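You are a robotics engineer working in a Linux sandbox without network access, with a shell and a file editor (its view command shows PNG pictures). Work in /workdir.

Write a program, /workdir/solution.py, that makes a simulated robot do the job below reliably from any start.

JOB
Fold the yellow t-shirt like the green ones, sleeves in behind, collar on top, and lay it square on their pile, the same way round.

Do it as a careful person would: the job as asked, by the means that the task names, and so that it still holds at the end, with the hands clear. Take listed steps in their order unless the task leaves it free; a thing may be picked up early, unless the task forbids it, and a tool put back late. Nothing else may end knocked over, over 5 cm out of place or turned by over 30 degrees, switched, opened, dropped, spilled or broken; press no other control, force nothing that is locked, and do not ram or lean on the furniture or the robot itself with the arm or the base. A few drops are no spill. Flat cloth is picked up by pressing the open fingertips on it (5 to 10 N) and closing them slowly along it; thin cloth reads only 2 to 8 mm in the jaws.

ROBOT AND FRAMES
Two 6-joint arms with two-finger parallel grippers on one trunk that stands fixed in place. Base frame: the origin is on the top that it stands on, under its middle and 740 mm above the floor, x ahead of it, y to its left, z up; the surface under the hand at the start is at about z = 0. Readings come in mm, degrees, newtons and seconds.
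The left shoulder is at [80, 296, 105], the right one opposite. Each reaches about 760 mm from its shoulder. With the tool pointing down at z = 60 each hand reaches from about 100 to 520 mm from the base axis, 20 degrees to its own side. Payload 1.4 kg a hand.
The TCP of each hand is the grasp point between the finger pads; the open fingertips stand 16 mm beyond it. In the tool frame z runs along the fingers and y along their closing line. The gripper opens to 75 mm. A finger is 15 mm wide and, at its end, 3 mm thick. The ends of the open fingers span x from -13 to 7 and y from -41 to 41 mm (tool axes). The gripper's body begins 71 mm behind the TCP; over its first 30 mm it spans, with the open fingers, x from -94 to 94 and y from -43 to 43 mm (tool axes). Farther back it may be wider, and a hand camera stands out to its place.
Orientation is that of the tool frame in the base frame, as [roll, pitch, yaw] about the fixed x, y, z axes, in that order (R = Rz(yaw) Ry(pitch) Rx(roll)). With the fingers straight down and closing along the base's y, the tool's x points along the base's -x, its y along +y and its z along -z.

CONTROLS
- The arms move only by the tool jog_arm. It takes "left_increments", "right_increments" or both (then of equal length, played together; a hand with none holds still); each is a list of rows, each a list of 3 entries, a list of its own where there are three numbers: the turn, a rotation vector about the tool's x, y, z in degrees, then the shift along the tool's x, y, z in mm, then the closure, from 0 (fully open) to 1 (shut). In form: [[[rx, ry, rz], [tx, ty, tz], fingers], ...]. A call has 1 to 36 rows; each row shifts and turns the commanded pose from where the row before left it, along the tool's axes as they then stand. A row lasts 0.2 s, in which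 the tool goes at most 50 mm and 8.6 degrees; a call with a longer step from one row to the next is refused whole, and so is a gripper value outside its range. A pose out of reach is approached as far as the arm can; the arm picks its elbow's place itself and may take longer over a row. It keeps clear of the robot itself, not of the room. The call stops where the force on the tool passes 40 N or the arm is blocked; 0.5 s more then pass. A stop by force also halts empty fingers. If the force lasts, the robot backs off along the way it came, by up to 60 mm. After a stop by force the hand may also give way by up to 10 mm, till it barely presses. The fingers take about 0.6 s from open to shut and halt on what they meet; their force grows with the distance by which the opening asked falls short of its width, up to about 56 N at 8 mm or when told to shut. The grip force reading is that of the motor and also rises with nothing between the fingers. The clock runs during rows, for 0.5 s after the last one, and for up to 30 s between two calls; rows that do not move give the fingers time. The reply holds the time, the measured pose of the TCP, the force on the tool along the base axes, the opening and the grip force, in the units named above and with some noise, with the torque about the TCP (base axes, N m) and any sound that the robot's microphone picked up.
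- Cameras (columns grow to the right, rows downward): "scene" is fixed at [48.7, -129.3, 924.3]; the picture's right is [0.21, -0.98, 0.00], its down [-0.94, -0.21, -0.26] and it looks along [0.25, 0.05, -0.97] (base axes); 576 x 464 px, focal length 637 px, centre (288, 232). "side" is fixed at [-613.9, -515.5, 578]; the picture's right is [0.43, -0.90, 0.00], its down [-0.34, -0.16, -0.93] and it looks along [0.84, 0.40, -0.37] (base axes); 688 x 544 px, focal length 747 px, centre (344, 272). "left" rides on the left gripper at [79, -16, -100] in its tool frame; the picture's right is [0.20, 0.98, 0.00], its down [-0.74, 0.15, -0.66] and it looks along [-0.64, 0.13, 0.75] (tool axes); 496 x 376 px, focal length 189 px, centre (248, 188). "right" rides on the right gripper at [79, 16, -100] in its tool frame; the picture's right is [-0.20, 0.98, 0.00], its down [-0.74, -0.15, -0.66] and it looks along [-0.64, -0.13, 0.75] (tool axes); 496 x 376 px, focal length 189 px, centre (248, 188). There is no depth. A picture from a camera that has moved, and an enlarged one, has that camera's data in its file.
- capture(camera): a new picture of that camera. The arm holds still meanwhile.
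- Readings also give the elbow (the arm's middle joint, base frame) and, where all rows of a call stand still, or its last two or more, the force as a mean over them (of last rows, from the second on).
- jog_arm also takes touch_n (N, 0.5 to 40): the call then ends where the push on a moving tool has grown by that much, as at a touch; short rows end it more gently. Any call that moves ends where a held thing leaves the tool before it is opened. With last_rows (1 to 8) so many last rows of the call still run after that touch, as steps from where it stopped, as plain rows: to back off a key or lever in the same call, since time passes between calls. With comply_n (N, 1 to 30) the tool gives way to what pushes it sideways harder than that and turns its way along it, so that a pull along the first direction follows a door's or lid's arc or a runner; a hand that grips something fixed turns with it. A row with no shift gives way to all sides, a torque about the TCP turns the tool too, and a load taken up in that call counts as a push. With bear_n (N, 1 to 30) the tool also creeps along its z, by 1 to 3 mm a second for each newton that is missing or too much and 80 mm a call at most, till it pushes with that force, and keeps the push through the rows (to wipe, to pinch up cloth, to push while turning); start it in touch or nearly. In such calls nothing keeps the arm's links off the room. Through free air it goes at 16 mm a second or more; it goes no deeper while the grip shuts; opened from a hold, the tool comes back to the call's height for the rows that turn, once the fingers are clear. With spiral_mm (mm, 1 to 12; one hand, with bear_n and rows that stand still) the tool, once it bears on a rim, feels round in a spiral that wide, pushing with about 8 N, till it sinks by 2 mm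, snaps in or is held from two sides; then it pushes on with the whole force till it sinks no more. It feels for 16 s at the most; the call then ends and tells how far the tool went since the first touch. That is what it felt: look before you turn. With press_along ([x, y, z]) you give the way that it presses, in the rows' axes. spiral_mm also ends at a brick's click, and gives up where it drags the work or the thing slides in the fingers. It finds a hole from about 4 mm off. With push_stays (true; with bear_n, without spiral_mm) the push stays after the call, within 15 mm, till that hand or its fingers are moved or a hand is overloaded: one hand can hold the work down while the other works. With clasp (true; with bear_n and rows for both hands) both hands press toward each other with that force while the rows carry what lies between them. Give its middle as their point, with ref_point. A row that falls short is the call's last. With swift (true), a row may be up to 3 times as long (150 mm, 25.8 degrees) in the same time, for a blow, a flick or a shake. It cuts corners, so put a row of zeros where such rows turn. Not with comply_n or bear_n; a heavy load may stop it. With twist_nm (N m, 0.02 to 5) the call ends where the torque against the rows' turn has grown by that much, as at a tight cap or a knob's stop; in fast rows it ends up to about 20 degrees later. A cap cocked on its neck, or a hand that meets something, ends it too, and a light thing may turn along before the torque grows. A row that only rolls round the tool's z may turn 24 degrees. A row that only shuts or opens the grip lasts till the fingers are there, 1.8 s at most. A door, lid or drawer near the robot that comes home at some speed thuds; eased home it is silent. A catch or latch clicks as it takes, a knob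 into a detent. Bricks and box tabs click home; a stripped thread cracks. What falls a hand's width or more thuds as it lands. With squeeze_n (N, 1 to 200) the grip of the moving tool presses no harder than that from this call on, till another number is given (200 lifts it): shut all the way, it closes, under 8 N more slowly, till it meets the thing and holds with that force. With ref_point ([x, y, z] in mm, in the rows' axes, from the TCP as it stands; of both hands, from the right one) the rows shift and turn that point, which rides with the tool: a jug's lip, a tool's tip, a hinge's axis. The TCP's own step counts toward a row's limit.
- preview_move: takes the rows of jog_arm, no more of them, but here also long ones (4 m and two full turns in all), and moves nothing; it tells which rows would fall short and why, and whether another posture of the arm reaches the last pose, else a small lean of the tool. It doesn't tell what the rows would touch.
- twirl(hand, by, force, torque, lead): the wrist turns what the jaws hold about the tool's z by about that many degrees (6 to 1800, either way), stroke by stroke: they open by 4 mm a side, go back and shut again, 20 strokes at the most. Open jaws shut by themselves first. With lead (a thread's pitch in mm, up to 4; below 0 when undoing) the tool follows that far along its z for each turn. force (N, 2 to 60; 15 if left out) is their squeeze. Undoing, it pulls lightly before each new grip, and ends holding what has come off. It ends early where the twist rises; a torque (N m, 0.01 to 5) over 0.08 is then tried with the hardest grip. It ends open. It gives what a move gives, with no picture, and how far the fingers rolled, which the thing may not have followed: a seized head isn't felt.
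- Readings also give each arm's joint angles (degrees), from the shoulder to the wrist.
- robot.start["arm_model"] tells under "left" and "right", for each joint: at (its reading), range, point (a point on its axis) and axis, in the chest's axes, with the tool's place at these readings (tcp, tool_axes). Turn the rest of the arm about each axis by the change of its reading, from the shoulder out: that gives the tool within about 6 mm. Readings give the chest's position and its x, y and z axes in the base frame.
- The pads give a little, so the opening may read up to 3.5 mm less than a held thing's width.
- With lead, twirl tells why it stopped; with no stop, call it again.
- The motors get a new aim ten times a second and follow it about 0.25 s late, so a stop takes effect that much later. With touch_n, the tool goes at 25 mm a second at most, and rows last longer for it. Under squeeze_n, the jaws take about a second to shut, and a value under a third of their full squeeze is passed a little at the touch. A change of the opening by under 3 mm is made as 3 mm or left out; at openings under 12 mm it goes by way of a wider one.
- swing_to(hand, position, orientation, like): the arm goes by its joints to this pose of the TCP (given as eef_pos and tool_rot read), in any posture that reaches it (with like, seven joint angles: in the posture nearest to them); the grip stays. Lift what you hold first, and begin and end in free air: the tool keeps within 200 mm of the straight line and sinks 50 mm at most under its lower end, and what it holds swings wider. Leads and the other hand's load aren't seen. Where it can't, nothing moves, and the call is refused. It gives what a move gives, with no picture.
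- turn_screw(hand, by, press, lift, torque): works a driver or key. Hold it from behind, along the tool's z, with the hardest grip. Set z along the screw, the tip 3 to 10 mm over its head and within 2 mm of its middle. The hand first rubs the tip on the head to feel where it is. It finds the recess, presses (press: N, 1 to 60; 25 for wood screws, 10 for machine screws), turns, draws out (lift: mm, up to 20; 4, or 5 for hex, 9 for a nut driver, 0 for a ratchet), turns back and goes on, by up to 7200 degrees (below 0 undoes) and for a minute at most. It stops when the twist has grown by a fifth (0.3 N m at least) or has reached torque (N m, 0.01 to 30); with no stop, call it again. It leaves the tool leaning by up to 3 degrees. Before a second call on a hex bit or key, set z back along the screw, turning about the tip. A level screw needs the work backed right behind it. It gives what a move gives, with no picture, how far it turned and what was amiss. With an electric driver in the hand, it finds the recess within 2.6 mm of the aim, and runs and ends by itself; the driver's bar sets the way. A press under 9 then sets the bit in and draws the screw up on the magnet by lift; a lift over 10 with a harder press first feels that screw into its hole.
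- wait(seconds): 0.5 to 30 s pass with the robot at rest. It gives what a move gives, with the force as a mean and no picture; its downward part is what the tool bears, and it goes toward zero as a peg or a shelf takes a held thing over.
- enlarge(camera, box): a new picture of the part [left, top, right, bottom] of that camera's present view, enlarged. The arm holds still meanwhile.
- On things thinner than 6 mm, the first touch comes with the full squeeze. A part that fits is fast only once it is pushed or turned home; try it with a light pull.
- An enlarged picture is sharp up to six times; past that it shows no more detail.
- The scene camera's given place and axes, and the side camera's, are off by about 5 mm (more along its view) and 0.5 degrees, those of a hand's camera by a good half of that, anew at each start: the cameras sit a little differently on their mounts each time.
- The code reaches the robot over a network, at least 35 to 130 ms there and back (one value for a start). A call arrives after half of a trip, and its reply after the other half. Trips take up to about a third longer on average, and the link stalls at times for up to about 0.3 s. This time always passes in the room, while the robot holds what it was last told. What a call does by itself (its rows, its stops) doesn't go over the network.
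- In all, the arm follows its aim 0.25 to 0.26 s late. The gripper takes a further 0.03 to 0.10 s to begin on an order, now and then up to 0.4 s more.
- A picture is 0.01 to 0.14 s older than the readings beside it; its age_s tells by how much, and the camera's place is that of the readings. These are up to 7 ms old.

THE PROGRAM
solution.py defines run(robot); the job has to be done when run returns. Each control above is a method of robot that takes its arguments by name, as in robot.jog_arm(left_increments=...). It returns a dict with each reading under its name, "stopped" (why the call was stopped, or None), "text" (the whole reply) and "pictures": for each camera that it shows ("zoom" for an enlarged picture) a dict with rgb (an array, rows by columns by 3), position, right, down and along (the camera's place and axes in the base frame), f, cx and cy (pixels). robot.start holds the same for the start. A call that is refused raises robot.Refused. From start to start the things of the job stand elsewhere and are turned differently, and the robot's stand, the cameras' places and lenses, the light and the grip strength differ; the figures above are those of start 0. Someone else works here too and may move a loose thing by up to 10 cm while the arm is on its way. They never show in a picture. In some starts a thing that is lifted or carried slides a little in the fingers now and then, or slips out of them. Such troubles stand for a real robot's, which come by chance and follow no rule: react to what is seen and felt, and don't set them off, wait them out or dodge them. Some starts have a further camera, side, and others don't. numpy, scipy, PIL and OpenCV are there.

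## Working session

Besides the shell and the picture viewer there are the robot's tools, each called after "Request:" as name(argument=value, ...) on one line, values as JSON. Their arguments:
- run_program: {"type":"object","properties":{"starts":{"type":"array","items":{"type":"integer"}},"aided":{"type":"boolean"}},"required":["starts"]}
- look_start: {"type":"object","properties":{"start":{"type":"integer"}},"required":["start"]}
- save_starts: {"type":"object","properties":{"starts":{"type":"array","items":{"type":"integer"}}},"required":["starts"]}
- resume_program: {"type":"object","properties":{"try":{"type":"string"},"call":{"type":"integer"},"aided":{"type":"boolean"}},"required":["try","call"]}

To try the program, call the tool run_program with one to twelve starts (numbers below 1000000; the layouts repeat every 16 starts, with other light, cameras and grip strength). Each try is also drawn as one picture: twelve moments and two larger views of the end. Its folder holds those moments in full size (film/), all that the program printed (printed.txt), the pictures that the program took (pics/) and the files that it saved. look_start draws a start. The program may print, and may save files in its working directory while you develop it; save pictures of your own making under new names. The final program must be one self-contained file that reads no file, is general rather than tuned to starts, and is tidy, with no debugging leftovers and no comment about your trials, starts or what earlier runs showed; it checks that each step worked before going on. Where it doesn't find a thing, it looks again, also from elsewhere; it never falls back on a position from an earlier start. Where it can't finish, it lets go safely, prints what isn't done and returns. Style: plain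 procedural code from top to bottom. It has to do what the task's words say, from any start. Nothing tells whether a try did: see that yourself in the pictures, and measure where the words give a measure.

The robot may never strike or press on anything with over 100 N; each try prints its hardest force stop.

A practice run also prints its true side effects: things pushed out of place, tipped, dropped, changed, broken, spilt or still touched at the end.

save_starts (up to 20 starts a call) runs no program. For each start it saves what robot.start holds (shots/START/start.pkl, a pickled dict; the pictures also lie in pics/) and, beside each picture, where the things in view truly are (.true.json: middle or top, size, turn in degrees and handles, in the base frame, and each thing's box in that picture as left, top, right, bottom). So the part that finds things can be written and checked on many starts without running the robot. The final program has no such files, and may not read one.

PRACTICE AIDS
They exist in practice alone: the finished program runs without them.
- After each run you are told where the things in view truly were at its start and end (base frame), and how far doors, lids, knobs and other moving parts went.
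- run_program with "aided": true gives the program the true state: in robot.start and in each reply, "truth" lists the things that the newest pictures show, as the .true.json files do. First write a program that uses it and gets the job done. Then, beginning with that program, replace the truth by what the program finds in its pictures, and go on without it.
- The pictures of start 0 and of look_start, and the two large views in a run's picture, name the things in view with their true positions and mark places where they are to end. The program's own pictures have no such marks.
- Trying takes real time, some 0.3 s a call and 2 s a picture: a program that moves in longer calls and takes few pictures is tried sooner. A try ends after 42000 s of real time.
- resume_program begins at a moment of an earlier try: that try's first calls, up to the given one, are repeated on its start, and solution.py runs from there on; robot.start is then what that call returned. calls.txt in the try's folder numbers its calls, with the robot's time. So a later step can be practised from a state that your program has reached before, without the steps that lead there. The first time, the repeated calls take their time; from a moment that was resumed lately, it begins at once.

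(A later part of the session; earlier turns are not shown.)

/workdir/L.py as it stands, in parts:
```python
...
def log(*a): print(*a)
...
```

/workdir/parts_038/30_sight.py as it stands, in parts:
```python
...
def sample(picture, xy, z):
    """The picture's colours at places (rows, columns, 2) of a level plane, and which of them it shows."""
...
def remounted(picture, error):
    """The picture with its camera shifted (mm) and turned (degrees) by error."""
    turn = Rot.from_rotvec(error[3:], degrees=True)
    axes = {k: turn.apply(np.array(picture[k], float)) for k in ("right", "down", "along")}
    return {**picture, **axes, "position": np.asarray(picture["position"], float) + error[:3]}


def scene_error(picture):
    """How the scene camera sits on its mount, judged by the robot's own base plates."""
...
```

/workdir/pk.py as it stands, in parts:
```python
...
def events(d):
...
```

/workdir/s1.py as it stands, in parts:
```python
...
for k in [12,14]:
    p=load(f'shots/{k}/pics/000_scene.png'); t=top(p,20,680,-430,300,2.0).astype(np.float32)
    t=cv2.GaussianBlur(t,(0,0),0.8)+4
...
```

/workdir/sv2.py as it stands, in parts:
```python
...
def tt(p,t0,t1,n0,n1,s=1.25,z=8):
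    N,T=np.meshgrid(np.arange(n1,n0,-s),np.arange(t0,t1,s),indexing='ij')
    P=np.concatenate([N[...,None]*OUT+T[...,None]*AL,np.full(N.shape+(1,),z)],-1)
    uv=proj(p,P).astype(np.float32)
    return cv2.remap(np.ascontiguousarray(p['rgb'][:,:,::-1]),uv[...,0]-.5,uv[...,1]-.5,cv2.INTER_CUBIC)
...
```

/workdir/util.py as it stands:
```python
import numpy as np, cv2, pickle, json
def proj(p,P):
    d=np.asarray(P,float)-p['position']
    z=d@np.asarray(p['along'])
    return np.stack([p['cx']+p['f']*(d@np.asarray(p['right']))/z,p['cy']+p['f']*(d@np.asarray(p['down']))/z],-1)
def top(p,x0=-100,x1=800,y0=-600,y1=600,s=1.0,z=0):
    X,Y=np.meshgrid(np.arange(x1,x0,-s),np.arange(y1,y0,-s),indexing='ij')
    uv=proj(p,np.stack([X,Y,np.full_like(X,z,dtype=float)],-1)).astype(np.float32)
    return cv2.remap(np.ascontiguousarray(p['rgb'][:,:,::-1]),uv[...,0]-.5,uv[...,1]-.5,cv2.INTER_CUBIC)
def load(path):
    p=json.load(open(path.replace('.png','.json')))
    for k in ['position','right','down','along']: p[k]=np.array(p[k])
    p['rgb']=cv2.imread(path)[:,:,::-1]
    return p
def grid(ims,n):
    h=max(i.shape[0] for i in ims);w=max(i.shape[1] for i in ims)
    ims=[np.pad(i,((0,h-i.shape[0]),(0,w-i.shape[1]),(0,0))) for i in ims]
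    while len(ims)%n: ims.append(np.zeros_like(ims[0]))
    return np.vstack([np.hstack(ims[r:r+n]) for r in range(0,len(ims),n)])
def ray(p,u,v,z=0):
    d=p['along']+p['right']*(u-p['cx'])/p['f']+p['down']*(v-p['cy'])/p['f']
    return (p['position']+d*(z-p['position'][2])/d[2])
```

```bash
cd /workdir; for k in 112 114 117 119 120 122 127; do echo == $k; grep -v -e truth -e green runs/039_start$k/log.txt | sed -n 2,5p | grep pinch| cut -c1-100; done; grep -m1 truth runs/039_start112/log.txt; for b in 038 037 036 035; do for d in runs/${b}_*; do echo $d $(grep -v -e truth -e green $d/log.txt | sed -n 2,7p | awk '/pinch/{print $4,$7} /LOOK/{exit}'); done; done; cat L.py sv2.py | head -60
```

```text
== 112
  pinch 9.2 r [166,-170,21,-9,1,0] e[-1,4,5] gap 2.4
  pinch 21.4 l [236,135,3,2,-2,-77] e[1,-6,14] gap 2.6
== 114
  pinch 9.3 r [166,-172,20,-10,1,1] e[-4,3,4] gap 1.8
  pinch 21.4 l [347,132,3,1,-2,-31] e[0,0,16] gap 2.9
== 117
  pinch 8.5 r [165,-170,21,-10,1,1] e[-4,3,5] gap 1.9
  pinch 21.2 l [358,161,2,1,0,-15] e[5,3,16] gap 2.6
== 119
  pinch 8.4 r [167,-170,21,-10,1,1] e[-2,3,5] gap 1.4
  pinch 20.6 l [380,147,2,1,-2,-3] e[4,-4,17] gap 6.1
== 120
  pinch 8.6 r [164,-173,21,-10,1,1] e[-3,2,5] gap 2.0
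  pinch 20.6 l [324,154,3,0,-2,-12] e[-1,-3,16] gap 6.1
== 122
  pinch 8.4 r [162,-171,22,-10,1,2] e[-4,4,6] gap 1.6
  pinch 20.5 l [366,125,4,1,-2,-7] e[2,-4,18] gap 2.9
== 127
  pinch 8.9 r [171,-167,21,0,1,15] e[-1,3,5] gap 1.9
  pinch 20.7 l [320,173,1,1,0,-18] e[4,2,13] gap 3.1
   truth [[[195,-189,2],[161,-141,2],[174,-181,23],[252,-148,2]],[207,-104,2],0.21,78,[[133,-224,2],[241,-271,35],[327,-157,50],[161,-63,19]]]
runs/038_start102 [170,-166,22,0,1,15] 2.6 [271,140,2,0,-1,-22] 1.9
runs/038_start105 [166,-172,23,-10,1,1] 0.0 [161,-170,15,-10,1,1] 0.0 [161,-170,11,-10,1,0] 1.8
runs/038_start108 [167,-168,22,-9,1,0] 1.9 [259,121,3,1,-2,-28] 3.7
runs/038_start109 [167,-166,21,-10,1,0] 0.0 [161,-167,14,-10,1,1] 0.0 [158,-169,8,-10,1,1] 0.0
runs/038_start97 [166,-174,22,-10,1,0] 1.8 [269,140,3,1,-2,-39] 2.4
runs/038_start99 [169,-172,21,-10,1,1] 1.9 [242,135,2,2,-2,-50] 3.8
runs/037_start95 [360,93,6,49,-14,-76] 4.1
runs/036_start80 [168,-168,21,-9,1,2] 1.6 [268,129,4,1,-2,-25] 3.1
runs/036_start81 [167,-170,21,-10,1,0] 2.0 [254,161,1,2,-1,-56] 2.3
runs/036_start83 [165,-170,21,-10,1,1] 0.0 [159,-172,15,-10,1,1] 0.0 [160,-170,8,-10,1,1] 1.2
runs/036_start86 [169,-170,22,-10,1,2] 2.4 [231,124,5,1,-2,-78] 1.9
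runs/036_start91 [167,-168,22,-10,1,1] 1.9 [246,142,2,2,-1,-58] 2.9
runs/036_start95 [166,-171,21,-10,1,1] 1.9 [347,159,1,1,-1,-16] 2.6
runs/035_start65
runs/035_start70
runs/035_start71
runs/035_start74
runs/035_start75
runs/035_start77
import glob,re,pickle,json,numpy as np,cv2
from util import load,grid,top
exec(''.join(open(f).read() for f in sorted(glob.glob('/workdir/parts/[0-7]*.py'))))
def log(*a): print(*a)
def start(i): return pickle.load(open(f'/workdir/shots/{i}/start.pkl','rb'))
def zooms(run): return sorted(glob.glob(f'/workdir/runs/{run}/pics/*zoom.png'))
import sys,glob,re,json
from util import *
OUT=np.array([.70,.714]); AL=np.array([.714,-.70])
def tt(p,t0,t1,n0,n1,s=1.25,z=8):
    N,T=np.meshgrid(np.arange(n1,n0,-s),np.arange(t0,t1,s),indexing='ij')
    P=np.concatenate([N[...,None]*OUT+T[...,None]*AL,np.full(N.shape+(1,),z)],-1)
    uv=proj(p,P).astype(np.float32)
    return cv2.remap(np.ascontiguousarray(p['rgb'][:,:,::-1]),uv[...,0]-.5,uv[...,1]-.5,cv2.INTER_CUBIC)
def scenes(b,k): return [f for f in sorted(glob.glob(f'runs/{b}_start{k}/pics/*_scene.png')) if '/000_' not in f]
def sheet(b,ks,idx=None,cols=8,box=(-40,480,-40,520),s=2.2,out='v/a.png'):
    rows=[]
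    for k in ks:
        fs=scenes(b,k); sel=fs if idx is None else [fs[i] if -len(fs)<=i<len(fs) else None for i in idx]
        ims=[]
        for f in sel:
            if f is None: ims.append(np.zeros((10,10,3),np.uint8)); continue
            im=tt(load(f),*box,s); cv2.putText(im,f'{k} '+f.split('/')[-1][:3],(3,14),0,0.5,(0,0,255),1); ims.append(im)
        while idx is None and len(ims)%cols: ims.append(np.zeros((10,10,3),np.uint8))
        rows+=ims
    cv2.imwrite(out,grid(rows,cols))
```

```bash
cd /workdir; python - <<'E'
from L import *
from sv2 import tt
ims=[]
for k in (112,117,113,125,126,109):
    d=glob.glob(f'runs/03[89]_start{k}')[0]
    p=load(sorted(glob.glob(d+'/pics/*_scene.png'))[1])
    p0=load(d+'/pics/000_scene.png') if glob.glob(d+'/pics/000_scene.png') else p
    err=scene_error(p0); p=remounted(p,err)
    x=np.arange(350,100,-0.5); y=np.arange(-40,-290,-0.5)
    xy=np.stack(np.meshgrid(x,y,indexing='ij'),-1)
    im=np.ascontiguousarray(sample(p,xy,20)[0][...,::-1].astype(np.uint8))
    for l in open(d+'/log.txt').read().split('\n')[:10]:
        if 'pinch' in l and ' r [' in l:
            v=json.loads(l.split(' r ')[1].split(' ')[0]); cv2.circle(im,(int((-40-v[1])*2),int((350-v[0])*2)),4,(0,0,255),-1)
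    for q in ([195,-189],[161,-141],[174,-181],[252,-148]): cv2.drawMarker(im,(int((-40-q[1])*2),int((350-q[0])*2)),(255,0,0),0,8)
    cv2.putText(im,f'{k} {err.round(1)}',(3,16),0,0.5,(0,0,255),1); ims.append(im)
cv2.imwrite('v/a.png',grid(ims,3))
E
```

```text
(no output)
```

View /workdir/v/a.png

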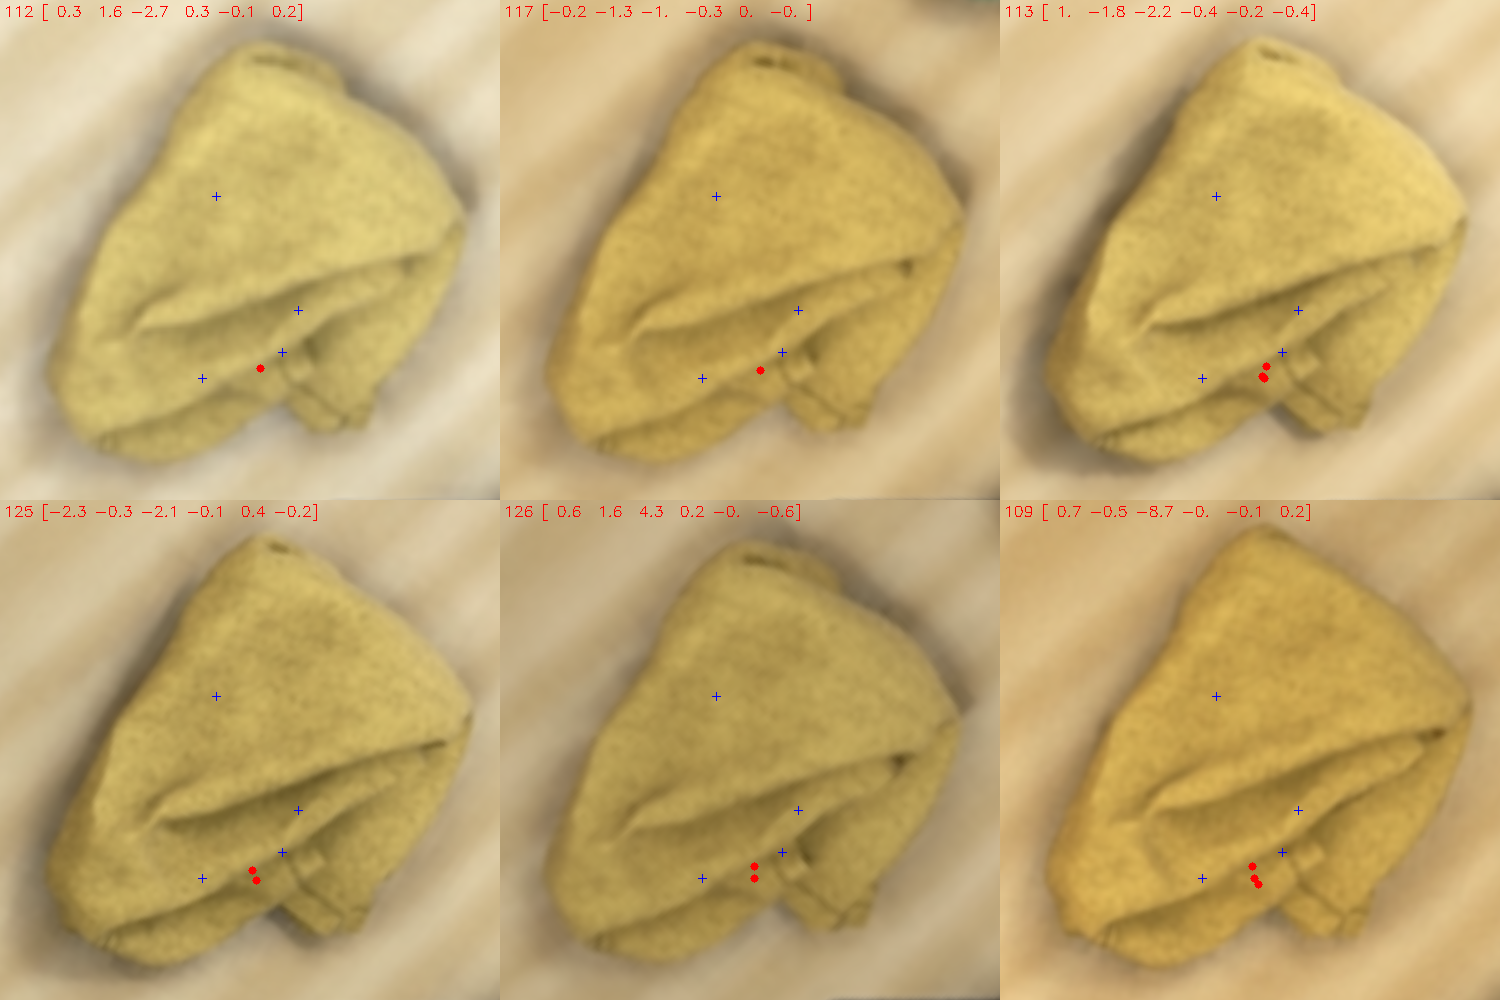

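```bash
cd /workdir; for d in runs/036* runs/038* runs/039*; do echo $d $(grep -m1 truth $d/log.txt | cut -c10-85) $(grep -v -e truth -e green $d/log.txt | sed -n 2,7p | awk '/pinch/{print $4,$7} /LOOK/{exit}' | head -1); done; grep truth runs/039_start113/log.txt | head -3; grep truth runs/039_start125/log.txt | head -3;  grep truth runs/039_start112/log.txt | head -3
```

```text
runs/036_start80 [[[195,-189,2],[161,-141,2],[174,-181,23],[252,-148,2]],[207,-104,2],0.21,78 [168,-168,21,-9,1,2] 1.6
runs/036_start81 [[[195,-189,2],[161,-141,2],[174,-181,23],[252,-148,2]],[207,-104,2],0.21,78 [167,-170,21,-10,1,0] 2.0
runs/036_start83 [[[195,-189,2],[161,-141,2],[174,-181,23],[252,-148,2]],[207,-104,2],0.21,78 [165,-170,21,-10,1,1] 0.0
runs/036_start86 [[[195,-189,2],[161,-141,2],[174,-181,23],[252,-148,2]],[207,-104,2],0.21,78 [169,-170,22,-10,1,2] 2.4
runs/036_start91 [[[195,-189,2],[161,-141,2],[174,-181,23],[252,-148,2]],[207,-104,2],0.21,78 [167,-168,22,-10,1,1] 1.9
runs/036_start95 [[[195,-189,2],[161,-141,2],[174,-181,23],[252,-148,2]],[207,-104,2],0.21,78 [166,-171,21,-10,1,1] 1.9
runs/038_start102 [[[195,-189,2],[161,-141,2],[174,-181,23],[252,-148,2]],[207,-104,2],0.21,78 [170,-166,22,0,1,15] 2.6
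runs/038_start105 [[[195,-189,2],[161,-141,2],[174,-181,23],[252,-148,2]],[207,-104,2],0.21,78 [166,-172,23,-10,1,1] 0.0
runs/038_start108 [[[195,-189,2],[161,-141,2],[174,-181,23],[252,-148,2]],[207,-104,2],0.21,78 [167,-168,22,-9,1,0] 1.9
runs/038_start109 [[[195,-189,2],[161,-141,2],[174,-181,23],[252,-148,2]],[207,-104,2],0.21,78 [167,-166,21,-10,1,0] 0.0
runs/038_start97 [[[195,-189,2],[161,-141,2],[174,-181,23],[252,-148,2]],[207,-104,2],0.21,78 [166,-174,22,-10,1,0] 1.8
runs/038_start99 [[[195,-189,2],[161,-141,2],[174,-181,23],[252,-148,2]],[207,-104,2],0.21,78 [169,-172,21,-10,1,1] 1.9
runs/039_start112 [[[195,-189,2],[161,-141,2],[174,-181,23],[252,-148,2]],[207,-104,2],0.21,78 [166,-170,21,-9,1,0] 2.4
runs/039_start113 [[[195,-189,2],[161,-141,2],[174,-181,23],[252,-148,2]],[207,-104,2],0.21,78 [167,-173,21,-10,1,0] 0.0
runs/039_start114 [[[195,-189,2],[161,-141,2],[174,-181,23],[252,-148,2]],[207,-104,2],0.21,78 [166,-172,20,-10,1,1] 1.8
runs/039_start117 [[[195,-189,2],[161,-141,2],[174,-181,23],[252,-148,2]],[207,-104,2],0.21,78 [165,-170,21,-10,1,1] 1.9
runs/039_start119 [[[195,-189,2],[161,-141,2],[174,-181,23],[252,-148,2]],[207,-104,2],0.21,78 [167,-170,21,-10,1,1] 1.4
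runs/039_start120 [[[195,-189,2],[161,-141,2],[174,-181,23],[252,-148,2]],[207,-104,2],0.21,78 [164,-173,21,-10,1,1] 2.0
runs/039_start122 [[[195,-189,2],[161,-141,2],[174,-181,23],[252,-148,2]],[207,-104,2],0.21,78 [162,-171,22,-10,1,2] 1.6
runs/039_start125 [[[195,-189,2],[161,-141,2],[174,-181,23],[252,-148,2]],[207,-104,2],0.21,78 [165,-166,21,-9,1,0] 0.0
runs/039_start126 [[[195,-189,2],[161,-141,2],[174,-181,23],[252,-148,2]],[207,-104,2],0.21,78 [167,-167,21,-10,1,1] 0.0
runs/039_start127 [[[195,-189,2],[161,-141,2],[174,-181,23],[252,-148,2]],[207,-104,2],0.21,78 [171,-167,21,0,1,15] 1.9
   truth [[[195,-189,2],[161,-141,2],[174,-181,23],[252,-148,2]],[207,-104,2],0.21,78,[[133,-224,2],[241,-271,35],[327,-157,50],[161,-63,19]]]
   truth [[[303,-125,2],[281,-120,6],[280,-105,1],[341,-36,11]],[237,-78,4],0.28,66,[[241,-283,27],[359,-222,17],[353,-39,8],[167,-72,19]]]
   truth [[[293,57,49],[267,95,2],[319,157,6],[240,-266,36]],[217,-35,2],0.36,51,[[219,-246,27],[250,-288,31],[396,68,13],[293,160,29]]]
   truth [[[195,-189,2],[161,-141,2],[174,-181,23],[252,-148,2]],[207,-104,2],0.21,78,[[133,-224,2],[241,-271,35],[327,-157,50],[161,-63,19]]]
   truth [[[196,-192,2],[165,-144,2],[177,-184,18],[256,-149,1]],[212,-101,2],0.21,70,[[137,-229,2],[247,-268,27],[333,-157,45],[163,-66,21]]]
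   truth [[[308,-115,12],[270,-125,2],[207,-106,1],[373,-123,5]],[271,-103,31],0.23,67,[[230,-288,25],[401,-163,7],[371,-106,21],[163,-80,9]]]
   truth [[[195,-189,2],[161,-141,2],[174,-181,23],[252,-148,2]],[207,-104,2],0.21,78,[[133,-224,2],[241,-271,35],[327,-157,50],[161,-63,19]]]
   truth [[[357,49,2],[310,-23,1],[238,-272,14],[238,137,1]],[272,-90,2],0.4,34,[[230,-286,24],[259,-278,11],[400,122,31],[218,160,12]]]
   truth [[[305,267,10],[525,74,2],[366,-191,12],[81,103,17]],[240,-66,2],0.72,37,[[74,69,16],[367,-213,6],[536,66,11],[305,267,10]]]
```

```bash
cd /workdir; ls runs/039_start112 runs/039_start112/film; cat shots/0/pics/000_scene.true.json | head -c 1800; echo; cat runs/039_start112/printed.txt | tail -5; for k in 112 113 114 117 119 120 122 126 127; do echo == $k; grep -B3 -m1 FINAL runs/039_start$k/log.txt | grep -e truth -e FINAL; grep green runs/039_start$k/log.txt | grep -v FINAL | grep "31.0\]\|32.0\]\|30.0\]" | head -3; done
```

```text
runs/039_start112:
calls.txt
film
film.png
log.txt
pics
printed.txt
solution.py

runs/039_start112/film:
00_0s.png
01_15s.png
02_33s.png
03_50s.png
04_64s.png
05_72s.png
06_89s.png
07_98s.png
08_115s.png
09_135s.png
10_161s.png
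11_184s.png
{"time_s": 0.0, "things": [{"name": "yellow stamped t-shirt", "centre": [228.0, -173.0, 30.0], "corners": [[133.0, -224.0, 2.0], [241.0, -271.0, 35.0], [327.0, -157.0, 50.0], [161.0, -63.0, 19.0]], "top_z": 78.0, "own_corners": [[195.0, -189.0, 2.0], [161.0, -141.0, 2.0], [174.0, -181.0, 23.0], [252.0, -148.0, 2.0]], "lies_open": 0.21, "neck": [207.0, -104.0, 2.0], "box": [259, 201, 416, 349]}, {"name": "folded green t-shirt", "centre": [449.0, -400.0, 31.0], "size": [189.0, 229.0, 21.0], "yaw": -61.0, "tilt": 0, "foot_top_z": [21.0, 42.0], "box": [449, 108, 576, 244]}, {"name": "folded green t-shirt", "centre": [455.0, -392.0, 10.0], "size": [189.0, 229.0, 21.0], "yaw": -63.0, "tilt": 0, "foot_top_z": [-2.0, 22.0], "box": [444, 120, 479, 207]}]}
The t-shirt lies folded on the pile.
== 112
   truth [[[509,-345,56],[523,-405,50],[449,-440,58],[434,-366,53]],[536,-349,43],0.29,78,[[389,-539,56],[571,-418,55],[482,-275,48],[307,-369,53]]]
FINAL [-5.  2.] 0 [222. 195.] green 0
   green [449.0, -400.0, 31.0] 29.0 0
   green [449.0, -399.0, 31.0] 29.0 0
== 113
   truth [[[415,-292,56],[480,-334,55],[384,-388,47],[359,-321,58]],[450,-279,43],0.28,87,[[258,-384,56],[435,-493,60],[500,-299,71],[379,-228,66]]]
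   truth [[[415,-293,56],[480,-331,51],[384,-388,47],[359,-321,58]],[450,-278,44],0.29,82,[[258,-385,55],[436,-491,51],[513,-335,43],[377,-226,53]]]
FINAL [ -0. -15.] 1 [215. 204.] green 0
   green [397.0, -492.0, 31.0] 66.0 0
   green [383.0, -345.0, 31.0] 58.0 0
   green [384.0, -357.0, 31.0] 55.0 0
== 114
FINAL [ 11. -14.] -4 [207. 193.] green 17
   green [500.0, -366.0, 31.0] 33.0 0
   green [497.0, -361.0, 31.0] 34.0 0
   green [498.0, -361.0, 31.0] 34.0 0
== 117
   truth [[[542,-293,75],[545,-364,71],[463,-363,46],[373,-316,61]],[557,-287,76],0.24,114,[[415,-456,58],[586,-355,95],[531,-246,112],[342,-286,67]]]
   truth [[[546,-289,52],[546,-366,60],[463,-363,46],[373,-315,60]],[556,-284,54],0.27,83,[[414,-457,52],[578,-394,52],[547,-236,55],[340,-285,62]]]
FINAL [ -5. -10.] 3 [213. 199.] green 0
   green [474.0, -321.0, 31.0] 17.0 0
== 119
   truth [[[414,-248,58],[481,-318,64],[426,-351,57],[403,-397,58]],[439,-255,43],0.25,91,[[274,-379,55],[435,-475,60],[498,-281,83],[383,-226,67]]]
   truth [[[416,-250,57],[486,-318,52],[426,-351,57],[403,-397,58]],[439,-255,43],0.28,82,[[274,-379,55],[435,-477,53],[520,-330,43],[381,-223,63]]]
FINAL [ 1. -7.] -2 [214. 196.] green 0
   green [406.0, -432.0, 31.0] 61.0 0
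   green [398.0, -346.0, 31.0] 59.0 0
   green [409.0, -434.0, 31.0] 59.0 0
== 120
FINAL [-15.  -3.] 3 [202. 191.] green 10
   green [475.0, -325.0, 31.0] 38.0 0
   green [472.0, -319.0, 31.0] 41.0 0
   green [473.0, -319.0, 31.0] 41.0 0
== 122
   truth [[[470,-246,62],[527,-276,50],[501,-325,58],[397,-326,60]],[480,-253,43],0.24,91,[[333,-376,45],[509,-457,71],[555,-289,72],[439,-202,77]]]
   truth [[[470,-246,62],[528,-276,50],[502,-325,58],[397,-327,60]],[480,-253,43],0.26,92,[[333,-376,45],[512,-458,58],[573,-306,46],[442,-200,59]]]
FINAL [-3.  1.] 2 [212. 192.] green 0
   green [470.0, -387.0, 31.0] 64.0 0
   green [466.0, -325.0, 31.0] 59.0 0
   green [474.0, -389.0, 31.0] 57.0 0
== 126
   truth [[[492,-472,23],[511,-427,54],[472,-449,63],[453,-372,62]],[545,-350,82],0.29,126,[[375,-520,77],[567,-420,86],[506,-275,118],[344,-328,60]]]
   truth [[[492,-467,20],[512,-432,54],[472,-452,65],[456,-366,43]],[536,-349,43],0.31,86,[[379,-528,43],[568,-425,55],[509,-278,66],[340,-329,52]]]
FINAL [-11. -10.] 4 [217. 222.] green 0
   green [449.0, -374.0, 31.0] 15.0 0
== 127
FINAL [-23.   7.] -14 [204. 195.] green 30
   green [479.0, -364.0, 31.0] 50.0 0
   green [479.0, -363.0, 31.0] 51.0 0
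```

```bash
cd /workdir; for k in 114 117 119 120 127; do echo == $k; grep -v -e truth -e green runs/039_start$k/log.txt | awk '/^LOOK/{n++} n<=3' | grep -B2 -A1 -e STOP -e ARMS -e REACH | cut -c1-230 | head -40; done
```

```text
== 114
  edge right 8.5 [ 241. -147.    5.]
  pinch 120.6 r [236,-127,3,5,5,42] e[3,-2,13] gap 3.3
ARMS 10.0 0 11 [[164, -76, 24, 42, -2, 16], [235, -125, 0, 2, 9, 41]]
  lifted 123.5 l [161,-88,206,24,12,-14] e[6,-6,6] gap 3.1 r [243,-137,196,28,37,63] e[7,-2,-4] gap 3.3
== 117
  edge right 4.5 [ 250. -193.    4.]
  pinch 119.1 r [246,-170,2,5,5,34] e[2,-1,14] gap 2.6
ARMS 10.0 0 11 [[175, -118, 24, 42, -2, 14], [246, -170, 0, 0, 10, 33]]
  lifted 122.0 l [173,-127,208,27,2,-18] e[7,-3,8] gap 2.6 r [251,-185,193,34,36,53] e[6,-5,-7] gap 2.6
== 119
  edge left 4.5 [336. 253.   3.]
  edge right 31.5 [112.  80.   8.]
STOP None ["row 7 (row 7: the arm would meet the robot's body; short by 14.0 mm and 0.0 degrees)"] [([91.0, 95.0, 22.0], [0.6, 0.5, 3.2])]
  edge right -8.5 [90. 95. 22.]
--
  edge right 4.5 [ 230. -187.    4.]
  pinch 116.4 r [226,-166,3,5,5,37] e[5,-1,14] gap 2.9
ARMS 10.0 1 11 [[154, -113, 29, 37, 4, 13], [225, -166, 11, -2, 15, 36]]
  lifted 119.3 l [158,-124,207,25,2,-19] e[12,-5,7] gap 2.2 r [230,-177,195,33,32,59] e[6,-3,-5] gap 2.9
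== 120
  edge left 1.5 [334. 257.   4.]
  edge right 36.5 [109.  72.  11.]
STOP None ["row 7 (row 7: the arm would meet the robot's body; short by 4.0 mm and 0.0 degrees)"] [([90.0, 84.0, 10.0], [1.1, 0.2, 3.9])]
  edge right 16.5 [90. 84. 11.]
STOP None ["row 7 (row 7: the arm would meet the robot's body; short by 18.0 mm and 0.0 degrees)"] [([78.0, 92.0, 23.0], [0.6, -0.6, 3.3])]
  edge right 2.5 [78. 92. 23.]
STOP stopped in row 3 (right hand): the force on the tool passed its limit at 40 N (the readings are from after the stop); the commanded pose is now the measured one [] [([335.0, 256.0, 3.0], [-1.4, 1.0, 1.9]), ([77.0, 76.0, 10.0]
  pinch 75.2 l [336,248,2,3,3,-57] e[-6,2,15] gap 2.0 r [87,64,9,-10,1,18] e[-6,-6,7] gap 3.1
--
  edge right 1.5 [ 346. -213.    2.]
  pinch 95.4 l [542,50,8,23,19,122] e[21,-12,26] gap 2.0 r [342,-210,1,1,-2,-30] e[9,-8,16] gap 2.7
REACH left -7.7 [493.  91.  28.  23.  -9. 122.   1.]
STOP None ['row 9 (row 9: joint 6 at its end (1 is at the shoulder); short by 10.0 mm and 3.0 degrees)'] [([494.0, 89.0, 29.0], [9.1, -7.2, 0.2]), ([227.0, -100.0, 51.0], [1.6, -0.7, 2.8])]
  past 99.4 [-13, -11, -5, -2, 1, 1, 4, 4, 4, 4, 4, 6, 4, 5, 5, 5, 8, 6] [-6.  9.]
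REACH left -4.0 [499.  85.  21.  22.  -0. 122.   1.]
  past 100.8 [-9, -9, -3, -2, 1, 1, 3, 4, 4, 4, 4, 6, 3, 3, 5, 5, 6, 5] [-6.  9.]
REACH left -4.1 [503.  81.  21.  22.  -0. 122.   1.]
  past 102.0 [-8, -9, -5, -2, 0, 1, 3, 3, 3, 4, 4, 4, 3, 2, 3, 2, 5, 5] [-6.  6.]
REACH left -3.7 [479. 101.  73.  22.  -0. 122.   1.]
STRIP 107.7 -1.0 [89, 92, 93, 93, 94, 94, 95, 95, 96, 96, 95, 94, 92, 94, 93, 94, 94, 92, 91, 89] 12.0
--
  edge right 1.5 [ 207. -166.    5.]
  pinch 125.0 r [203,-147,5,4,5,41] e[-1,-4,14] gap 2.7
ARMS 13.0 1 12 [[130, -92, 28, 34, 1, 10], [206, -144, 10, 0, 16, 40]]
  lifted 128.1 l [125,-100,203,23,2,-21] e[4,-2,3] gap 3.1 r [207,-155,195,42,34,66] e[5,-1,-5] gap 2.7
== 127
  edge right 3.5 [ 226. -161.    6.]
  pinch 117.6 r [221,-137,1,6,4,51] e[2,-2,10] gap 2.4
ARMS 22.0 0 10 [[159, -63, 25, 41, -3, 23], [222, -137, 4, 4, 10, 52]]
  lifted 120.6 l [151,-69,203,19,1,-9] e[1,-2,3] gap 2.8 r [228,-149,196,31,35,79] e[6,-2,-4] gap 2.4
```

```bash
cd /workdir; python pk.py 039 6 119 120 114 117; grep -v -e truth -e green runs/039_start120/log.txt | awk '/^LOOK/{n++} n==3' | cut -c1-200 | head -50
```

```text
LOOK 59.0 area 138 print 0 ['none', 'diagonal', 'hem']
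STRIP 59.0 -1.0 [160, 160, 159, 160, 159, 161, 160, 160, 161, 161, 161, 162, 191, 189, 190, 189, 187, 187, 179, 123] 106.0
STRIP 59.0 1.0 [143, 151, 160, 161, 161, 162, 161, 161, 161, 160, 160, 159, 173, 190, 191, 192, 194, 185, 168, 138] 111.0
  hover 62.8 l [317,258,26,0,3,-56] e[-11,1,6] gap 36.0 r [109,69,29,-6,1,18] e[-3,-3,9] gap 36.7
  edge left 1.5 [334. 257.   4.]
  edge right 36.5 [109.  72.  11.]
STOP None ["row 7 (row 7: the arm would meet the robot's body; short by 4.0 mm and 0.0 degrees)"] [([90.0, 84.0, 10.0], [1.1, 0.2, 3.9])]
  edge right 16.5 [90. 84. 11.]
STOP None ["row 7 (row 7: the arm would meet the robot's body; short by 18.0 mm and 0.0 degrees)"] [([78.0, 92.0, 23.0], [0.6, -0.6, 3.3])]
  edge right 2.5 [78. 92. 23.]
STOP stopped in row 3 (right hand): the force on the tool passed its limit at 40 N (the readings are from after the stop); the commanded pose is now the measured one [] [([335.0, 256.0, 3.0], [-1.4, 1
  pinch 75.2 l [336,248,2,3,3,-57] e[-6,2,15] gap 2.0 r [87,64,9,-10,1,18] e[-6,-6,7] gap 3.1
  past 77.5 [99, 99, 99, 99, 99, 99, 99, 99, 99, 99, 99, 99, 99, 99, 99, 99, 99, 99] [20. 20.]
  past 79.0 [-5, -4, -3, -2, -1, 2, 3, 6, 7, 99, 99, 99, 99, -91, 99, 99, 99, 99] [-5.  0.]
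STRIP 84.1 -1.0 [89, 92, 92, 92, 93, 95, 94, 97, 97, 97, 96, 97, 94, 95, 96, 96, 97, 95, 93, 91] 14.0
STRIP 84.1 1.0 [140, 148, 159, 161, 162, 161, 160, 161, 160, 161, 160, 161, 167, 191, 193, 194, 196, 187, 168, 134] 113.0
  hover 88.7 l [537,41,46,16,16,120] e[-5,2,11] gap 37.1 r [350,-223,26,-1,1,-28] e[-6,-2,6] gap 37.1
  edge left None [544.  38.  10.]
  edge right -9.5 [ 359. -220.    3.]
  edge right 1.5 [ 346. -213.    2.]
  pinch 95.4 l [542,50,8,23,19,122] e[21,-12,26] gap 2.0 r [342,-210,1,1,-2,-30] e[9,-8,16] gap 2.7
REACH left -7.7 [493.  91.  28.  23.  -9. 122.   1.]
STOP None ['row 9 (row 9: joint 6 at its end (1 is at the shoulder); short by 10.0 mm and 3.0 degrees)'] [([494.0, 89.0, 29.0], [9.1, -7.2, 0.2]), ([227.0, -100.0, 51.0], [1.6, -0.7, 2.8])]
  past 99.4 [-13, -11, -5, -2, 1, 1, 4, 4, 4, 4, 4, 6, 4, 5, 5, 5, 8, 6] [-6.  9.]
REACH left -4.0 [499.  85.  21.  22.  -0. 122.   1.]
  past 100.8 [-9, -9, -3, -2, 1, 1, 3, 4, 4, 4, 4, 6, 3, 3, 5, 5, 6, 5] [-6.  9.]
REACH left -4.1 [503.  81.  21.  22.  -0. 122.   1.]
  past 102.0 [-8, -9, -5, -2, 0, 1, 3, 3, 3, 4, 4, 4, 3, 2, 3, 2, 5, 5] [-6.  6.]
REACH left -3.7 [479. 101.  73.  22.  -0. 122.   1.]
STRIP 107.7 -1.0 [89, 92, 93, 93, 94, 94, 95, 95, 96, 96, 95, 94, 92, 94, 93, 94, 94, 92, 91, 89] 12.0
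STRIP 107.7 1.0 [84, 90, 88, 91, 92, 92, 92, 93, 92, 93, 91, 92, 90, 87, 88, 86, 88, 88, 83, 81] 6.0
  hover 111.6 l [107,-84,33,0,5,8] e[-6,8,11] gap 44.5
  edge left 4.5 [108. -94.  10.]
  pinch 115.0 l [127,-91,9,1,6,9] e[-9,2,20] gap 3.1
  hover 119.2 r [195,-202,27,1,4,39] e[-9,-11,5] gap 42.8
  edge right -16.5 [ 209. -190.    5.]
  edge right 1.5 [ 207. -166.    5.]
  pinch 125.0 r [203,-147,5,4,5,41] e[-1,-4,14] gap 2.7
ARMS 13.0 1 12 [[130, -92, 28, 34, 1, 10], [206, -144, 10, 0, 16, 40]]
  lifted 128.1 l [125,-100,203,23,2,-21] e[4,-2,3] gap 3.1 r [207,-155,195,42,34,66] e[5,-1,-5] gap 2.7
HALF 128.1 325 -17 [-308.  -11.] [array([407., -87.]), array([415.,  75.])] [array([401., -59.]), array([385.,  31.])] [(np.float64(5.9583405564090395), np.float64(104.00846947119854)), (np.float64(29
  half 133.4 l [333,137,43,30,-1,-12] e[-2,0,7] gap 3.1 r [410,83,48,15,33,106] e[-2,-1,12] gap 2.4
BOX 142.9 [310.  45.] 43 [217. 202.] 0.97 11
PILE 147.4 [ 470.  -334.6   35.1   -2.5    6.2   -4.5] 2.1 True
  corner [  7. -12.]
PILE 150.8 [ 482.  -340.3   35.3   -3.6    3.8   -8.8] 2.4 True
  holds left [65. 83.] 62 98
  holds right [ 51. -98.] 54 97
  hover 156.0 l [284,157,24,10,-4,-68] e[-12,11,2] gap 61.9
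  edge left -0.5 [299. 148.   9.]
```

View /workdir/v/a.png

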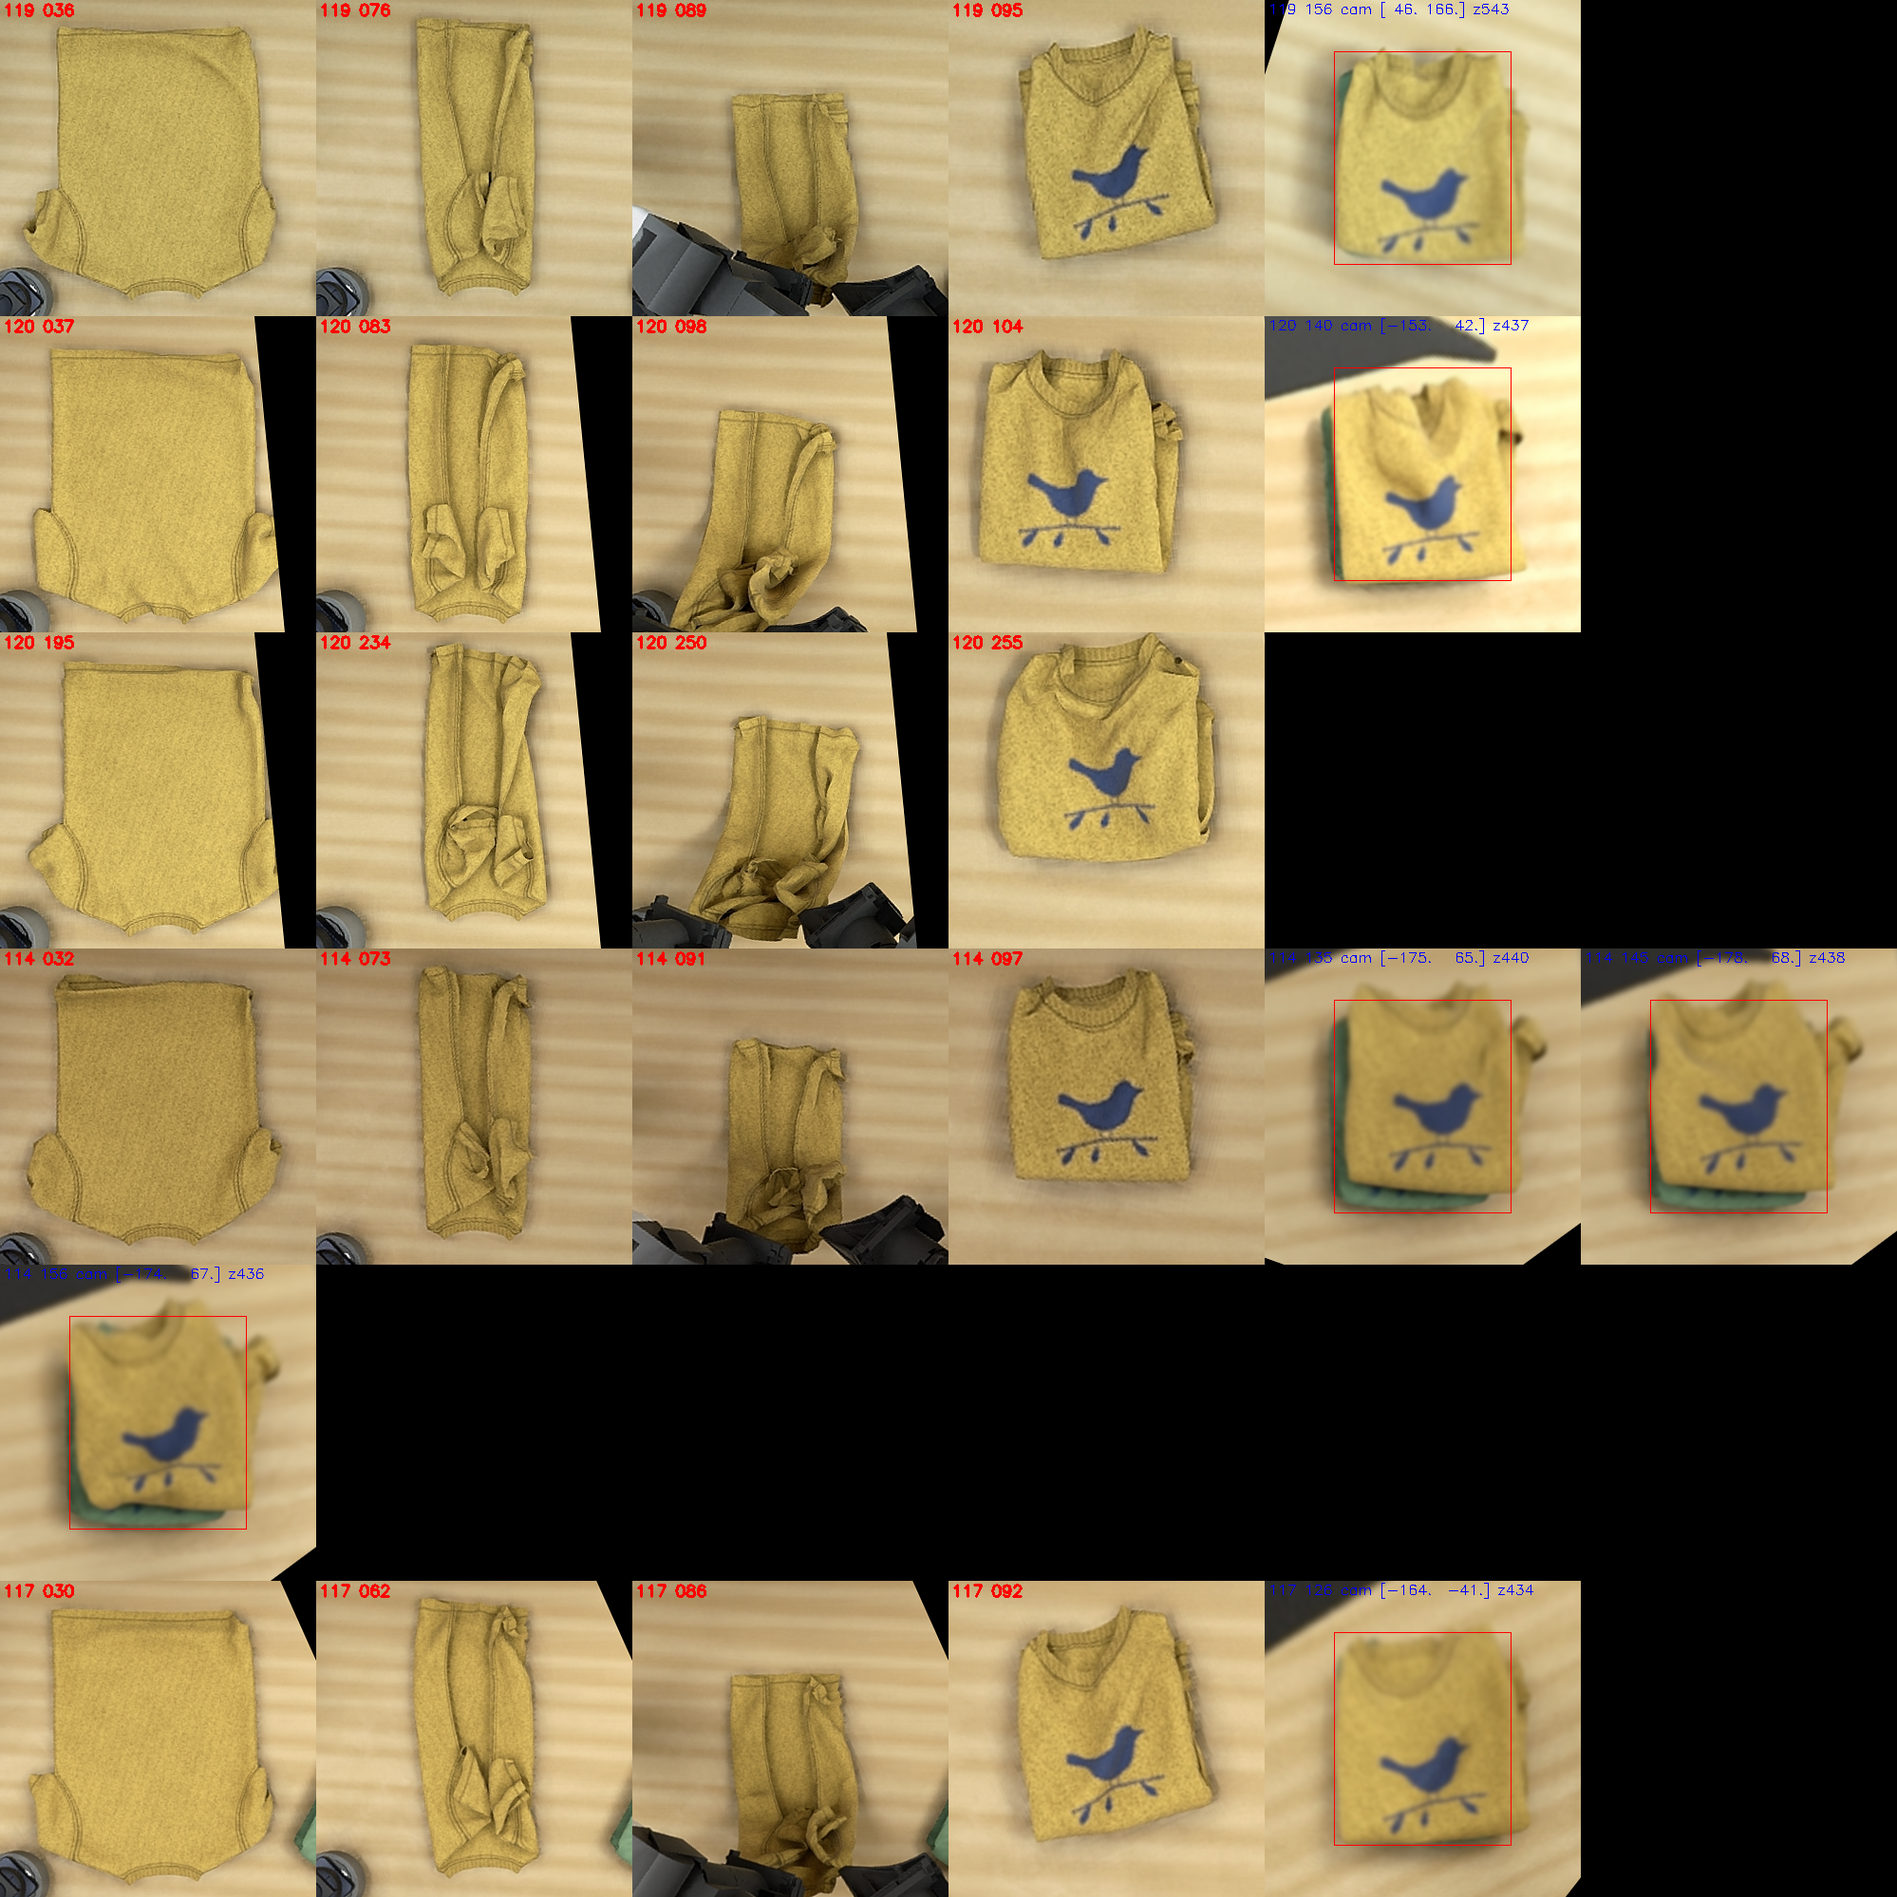

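```bash
cd /workdir; python - <<'E'
from pk import *
ims=[]
for k in (112,114,117,119,120,122,126,127):
    d=f'runs/039_start{k}'
    ev=[e for e in events(d) if e][:3]
    for e in ev[:2]:
        im=tt(load(e[1]),30,410,290,470,0.8); cv2.putText(im,str(k)+' '+e[1].split('/')[-1][:3],(3,16),0,0.55,(0,0,255),2); ims.append(im)
cv2.imwrite('v/a.png',grid(ims,4))
E
for k in 112 114 117 119 120 122 127; do grep -v -e truth -e green runs/039_start$k/log.txt | awk '/^LOOK/{n++} n==2' | grep pinch | tail -1| cut -c1-200 ; done;  for k in 112 114 117 119 120 122 127; do grep -v -e truth -e green runs/039_start$k/log.txt | awk '/^LOOK/{n++} n==3' | grep -e "pinch" -e "edge left" | head -6 | grep -B1 "l \[5" | cut -c1-200 ; done
```

```text
  pinch 41.2 l [319,245,1,1,-1,29] e[6,-2,14] gap 2.4 r [525,71,9,46,-3,5] e[24,15,26] gap 2.4
  pinch 41.0 l [364,235,2,0,0,41] e[3,1,16] gap 7.3 r [521,29,11,35,0,1] e[21,10,26] gap 2.4
  pinch 40.6 l [347,243,1,1,0,31] e[7,1,15] gap 2.6 r [530,78,12,47,-4,6] e[25,14,30] gap 4.1
  pinch 46.4 l [337,250,2,1,0,32] e[5,0,15] gap 3.2 r [528,82,15,46,-4,6] e[24,13,29] gap 2.9
  pinch 46.9 l [313,259,1,0,0,31] e[5,0,13] gap 2.0 r [510,106,32,48,-5,7] e[25,16,42] gap 4.1
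  pinch 41.4 l [326,246,1,1,0,32] e[7,0,14] gap 2.6 r [520,66,16,40,-4,7] e[21,12,28] gap 2.6
  pinch 40.0 l [365,231,2,1,0,31] e[8,1,15] gap 6.7 r [545,65,19,47,-5,5] e[28,11,30] gap 1.8
  edge left None [551.  33.  10.]
  pinch 80.0 l [553,43,9,36,25,-39] e[23,-16,26] gap 0.0 r [385,-196,0,2,-1,-29] e[12,-6,17] gap 2.4
  edge left 5.5 [545.  41.   9.]
  pinch 86.0 l [545,50,8,33,26,-39] e[25,-13,27] gap 2.7
  edge left None [563.  36.  15.]
  pinch 92.8 l [566,47,16,36,24,-38] e[21,-14,29] gap 2.9 r [355,-179,0,1,-1,-26] e[11,-5,18] gap 2.9
  edge left 14.5 [543.  38.   8.]
  pinch 81.3 l [544,45,3,34,22,-42] e[23,-17,22] gap 3.3 r [343,-199,2,1,-1,-27] e[8,-3,17] gap 2.6
  edge left None [553.  35.  14.]
  pinch 90.8 l [557,42,13,36,24,-39] e[24,-18,27] gap 2.9 r [339,-198,3,1,-1,-27] e[9,-4,15] gap 2.2
  edge left None [544.  38.  10.]
  pinch 95.4 l [542,50,8,23,19,122] e[21,-12,26] gap 2.0 r [342,-210,1,1,-2,-30] e[9,-8,16] gap 2.7
  edge left -1.5 [554.  34.  11.]
  pinch 81.0 l [555,43,8,36,25,-38] e[23,-14,25] gap 1.3 r [340,-195,3,1,-1,-26] e[8,-2,16] gap 5.1
```

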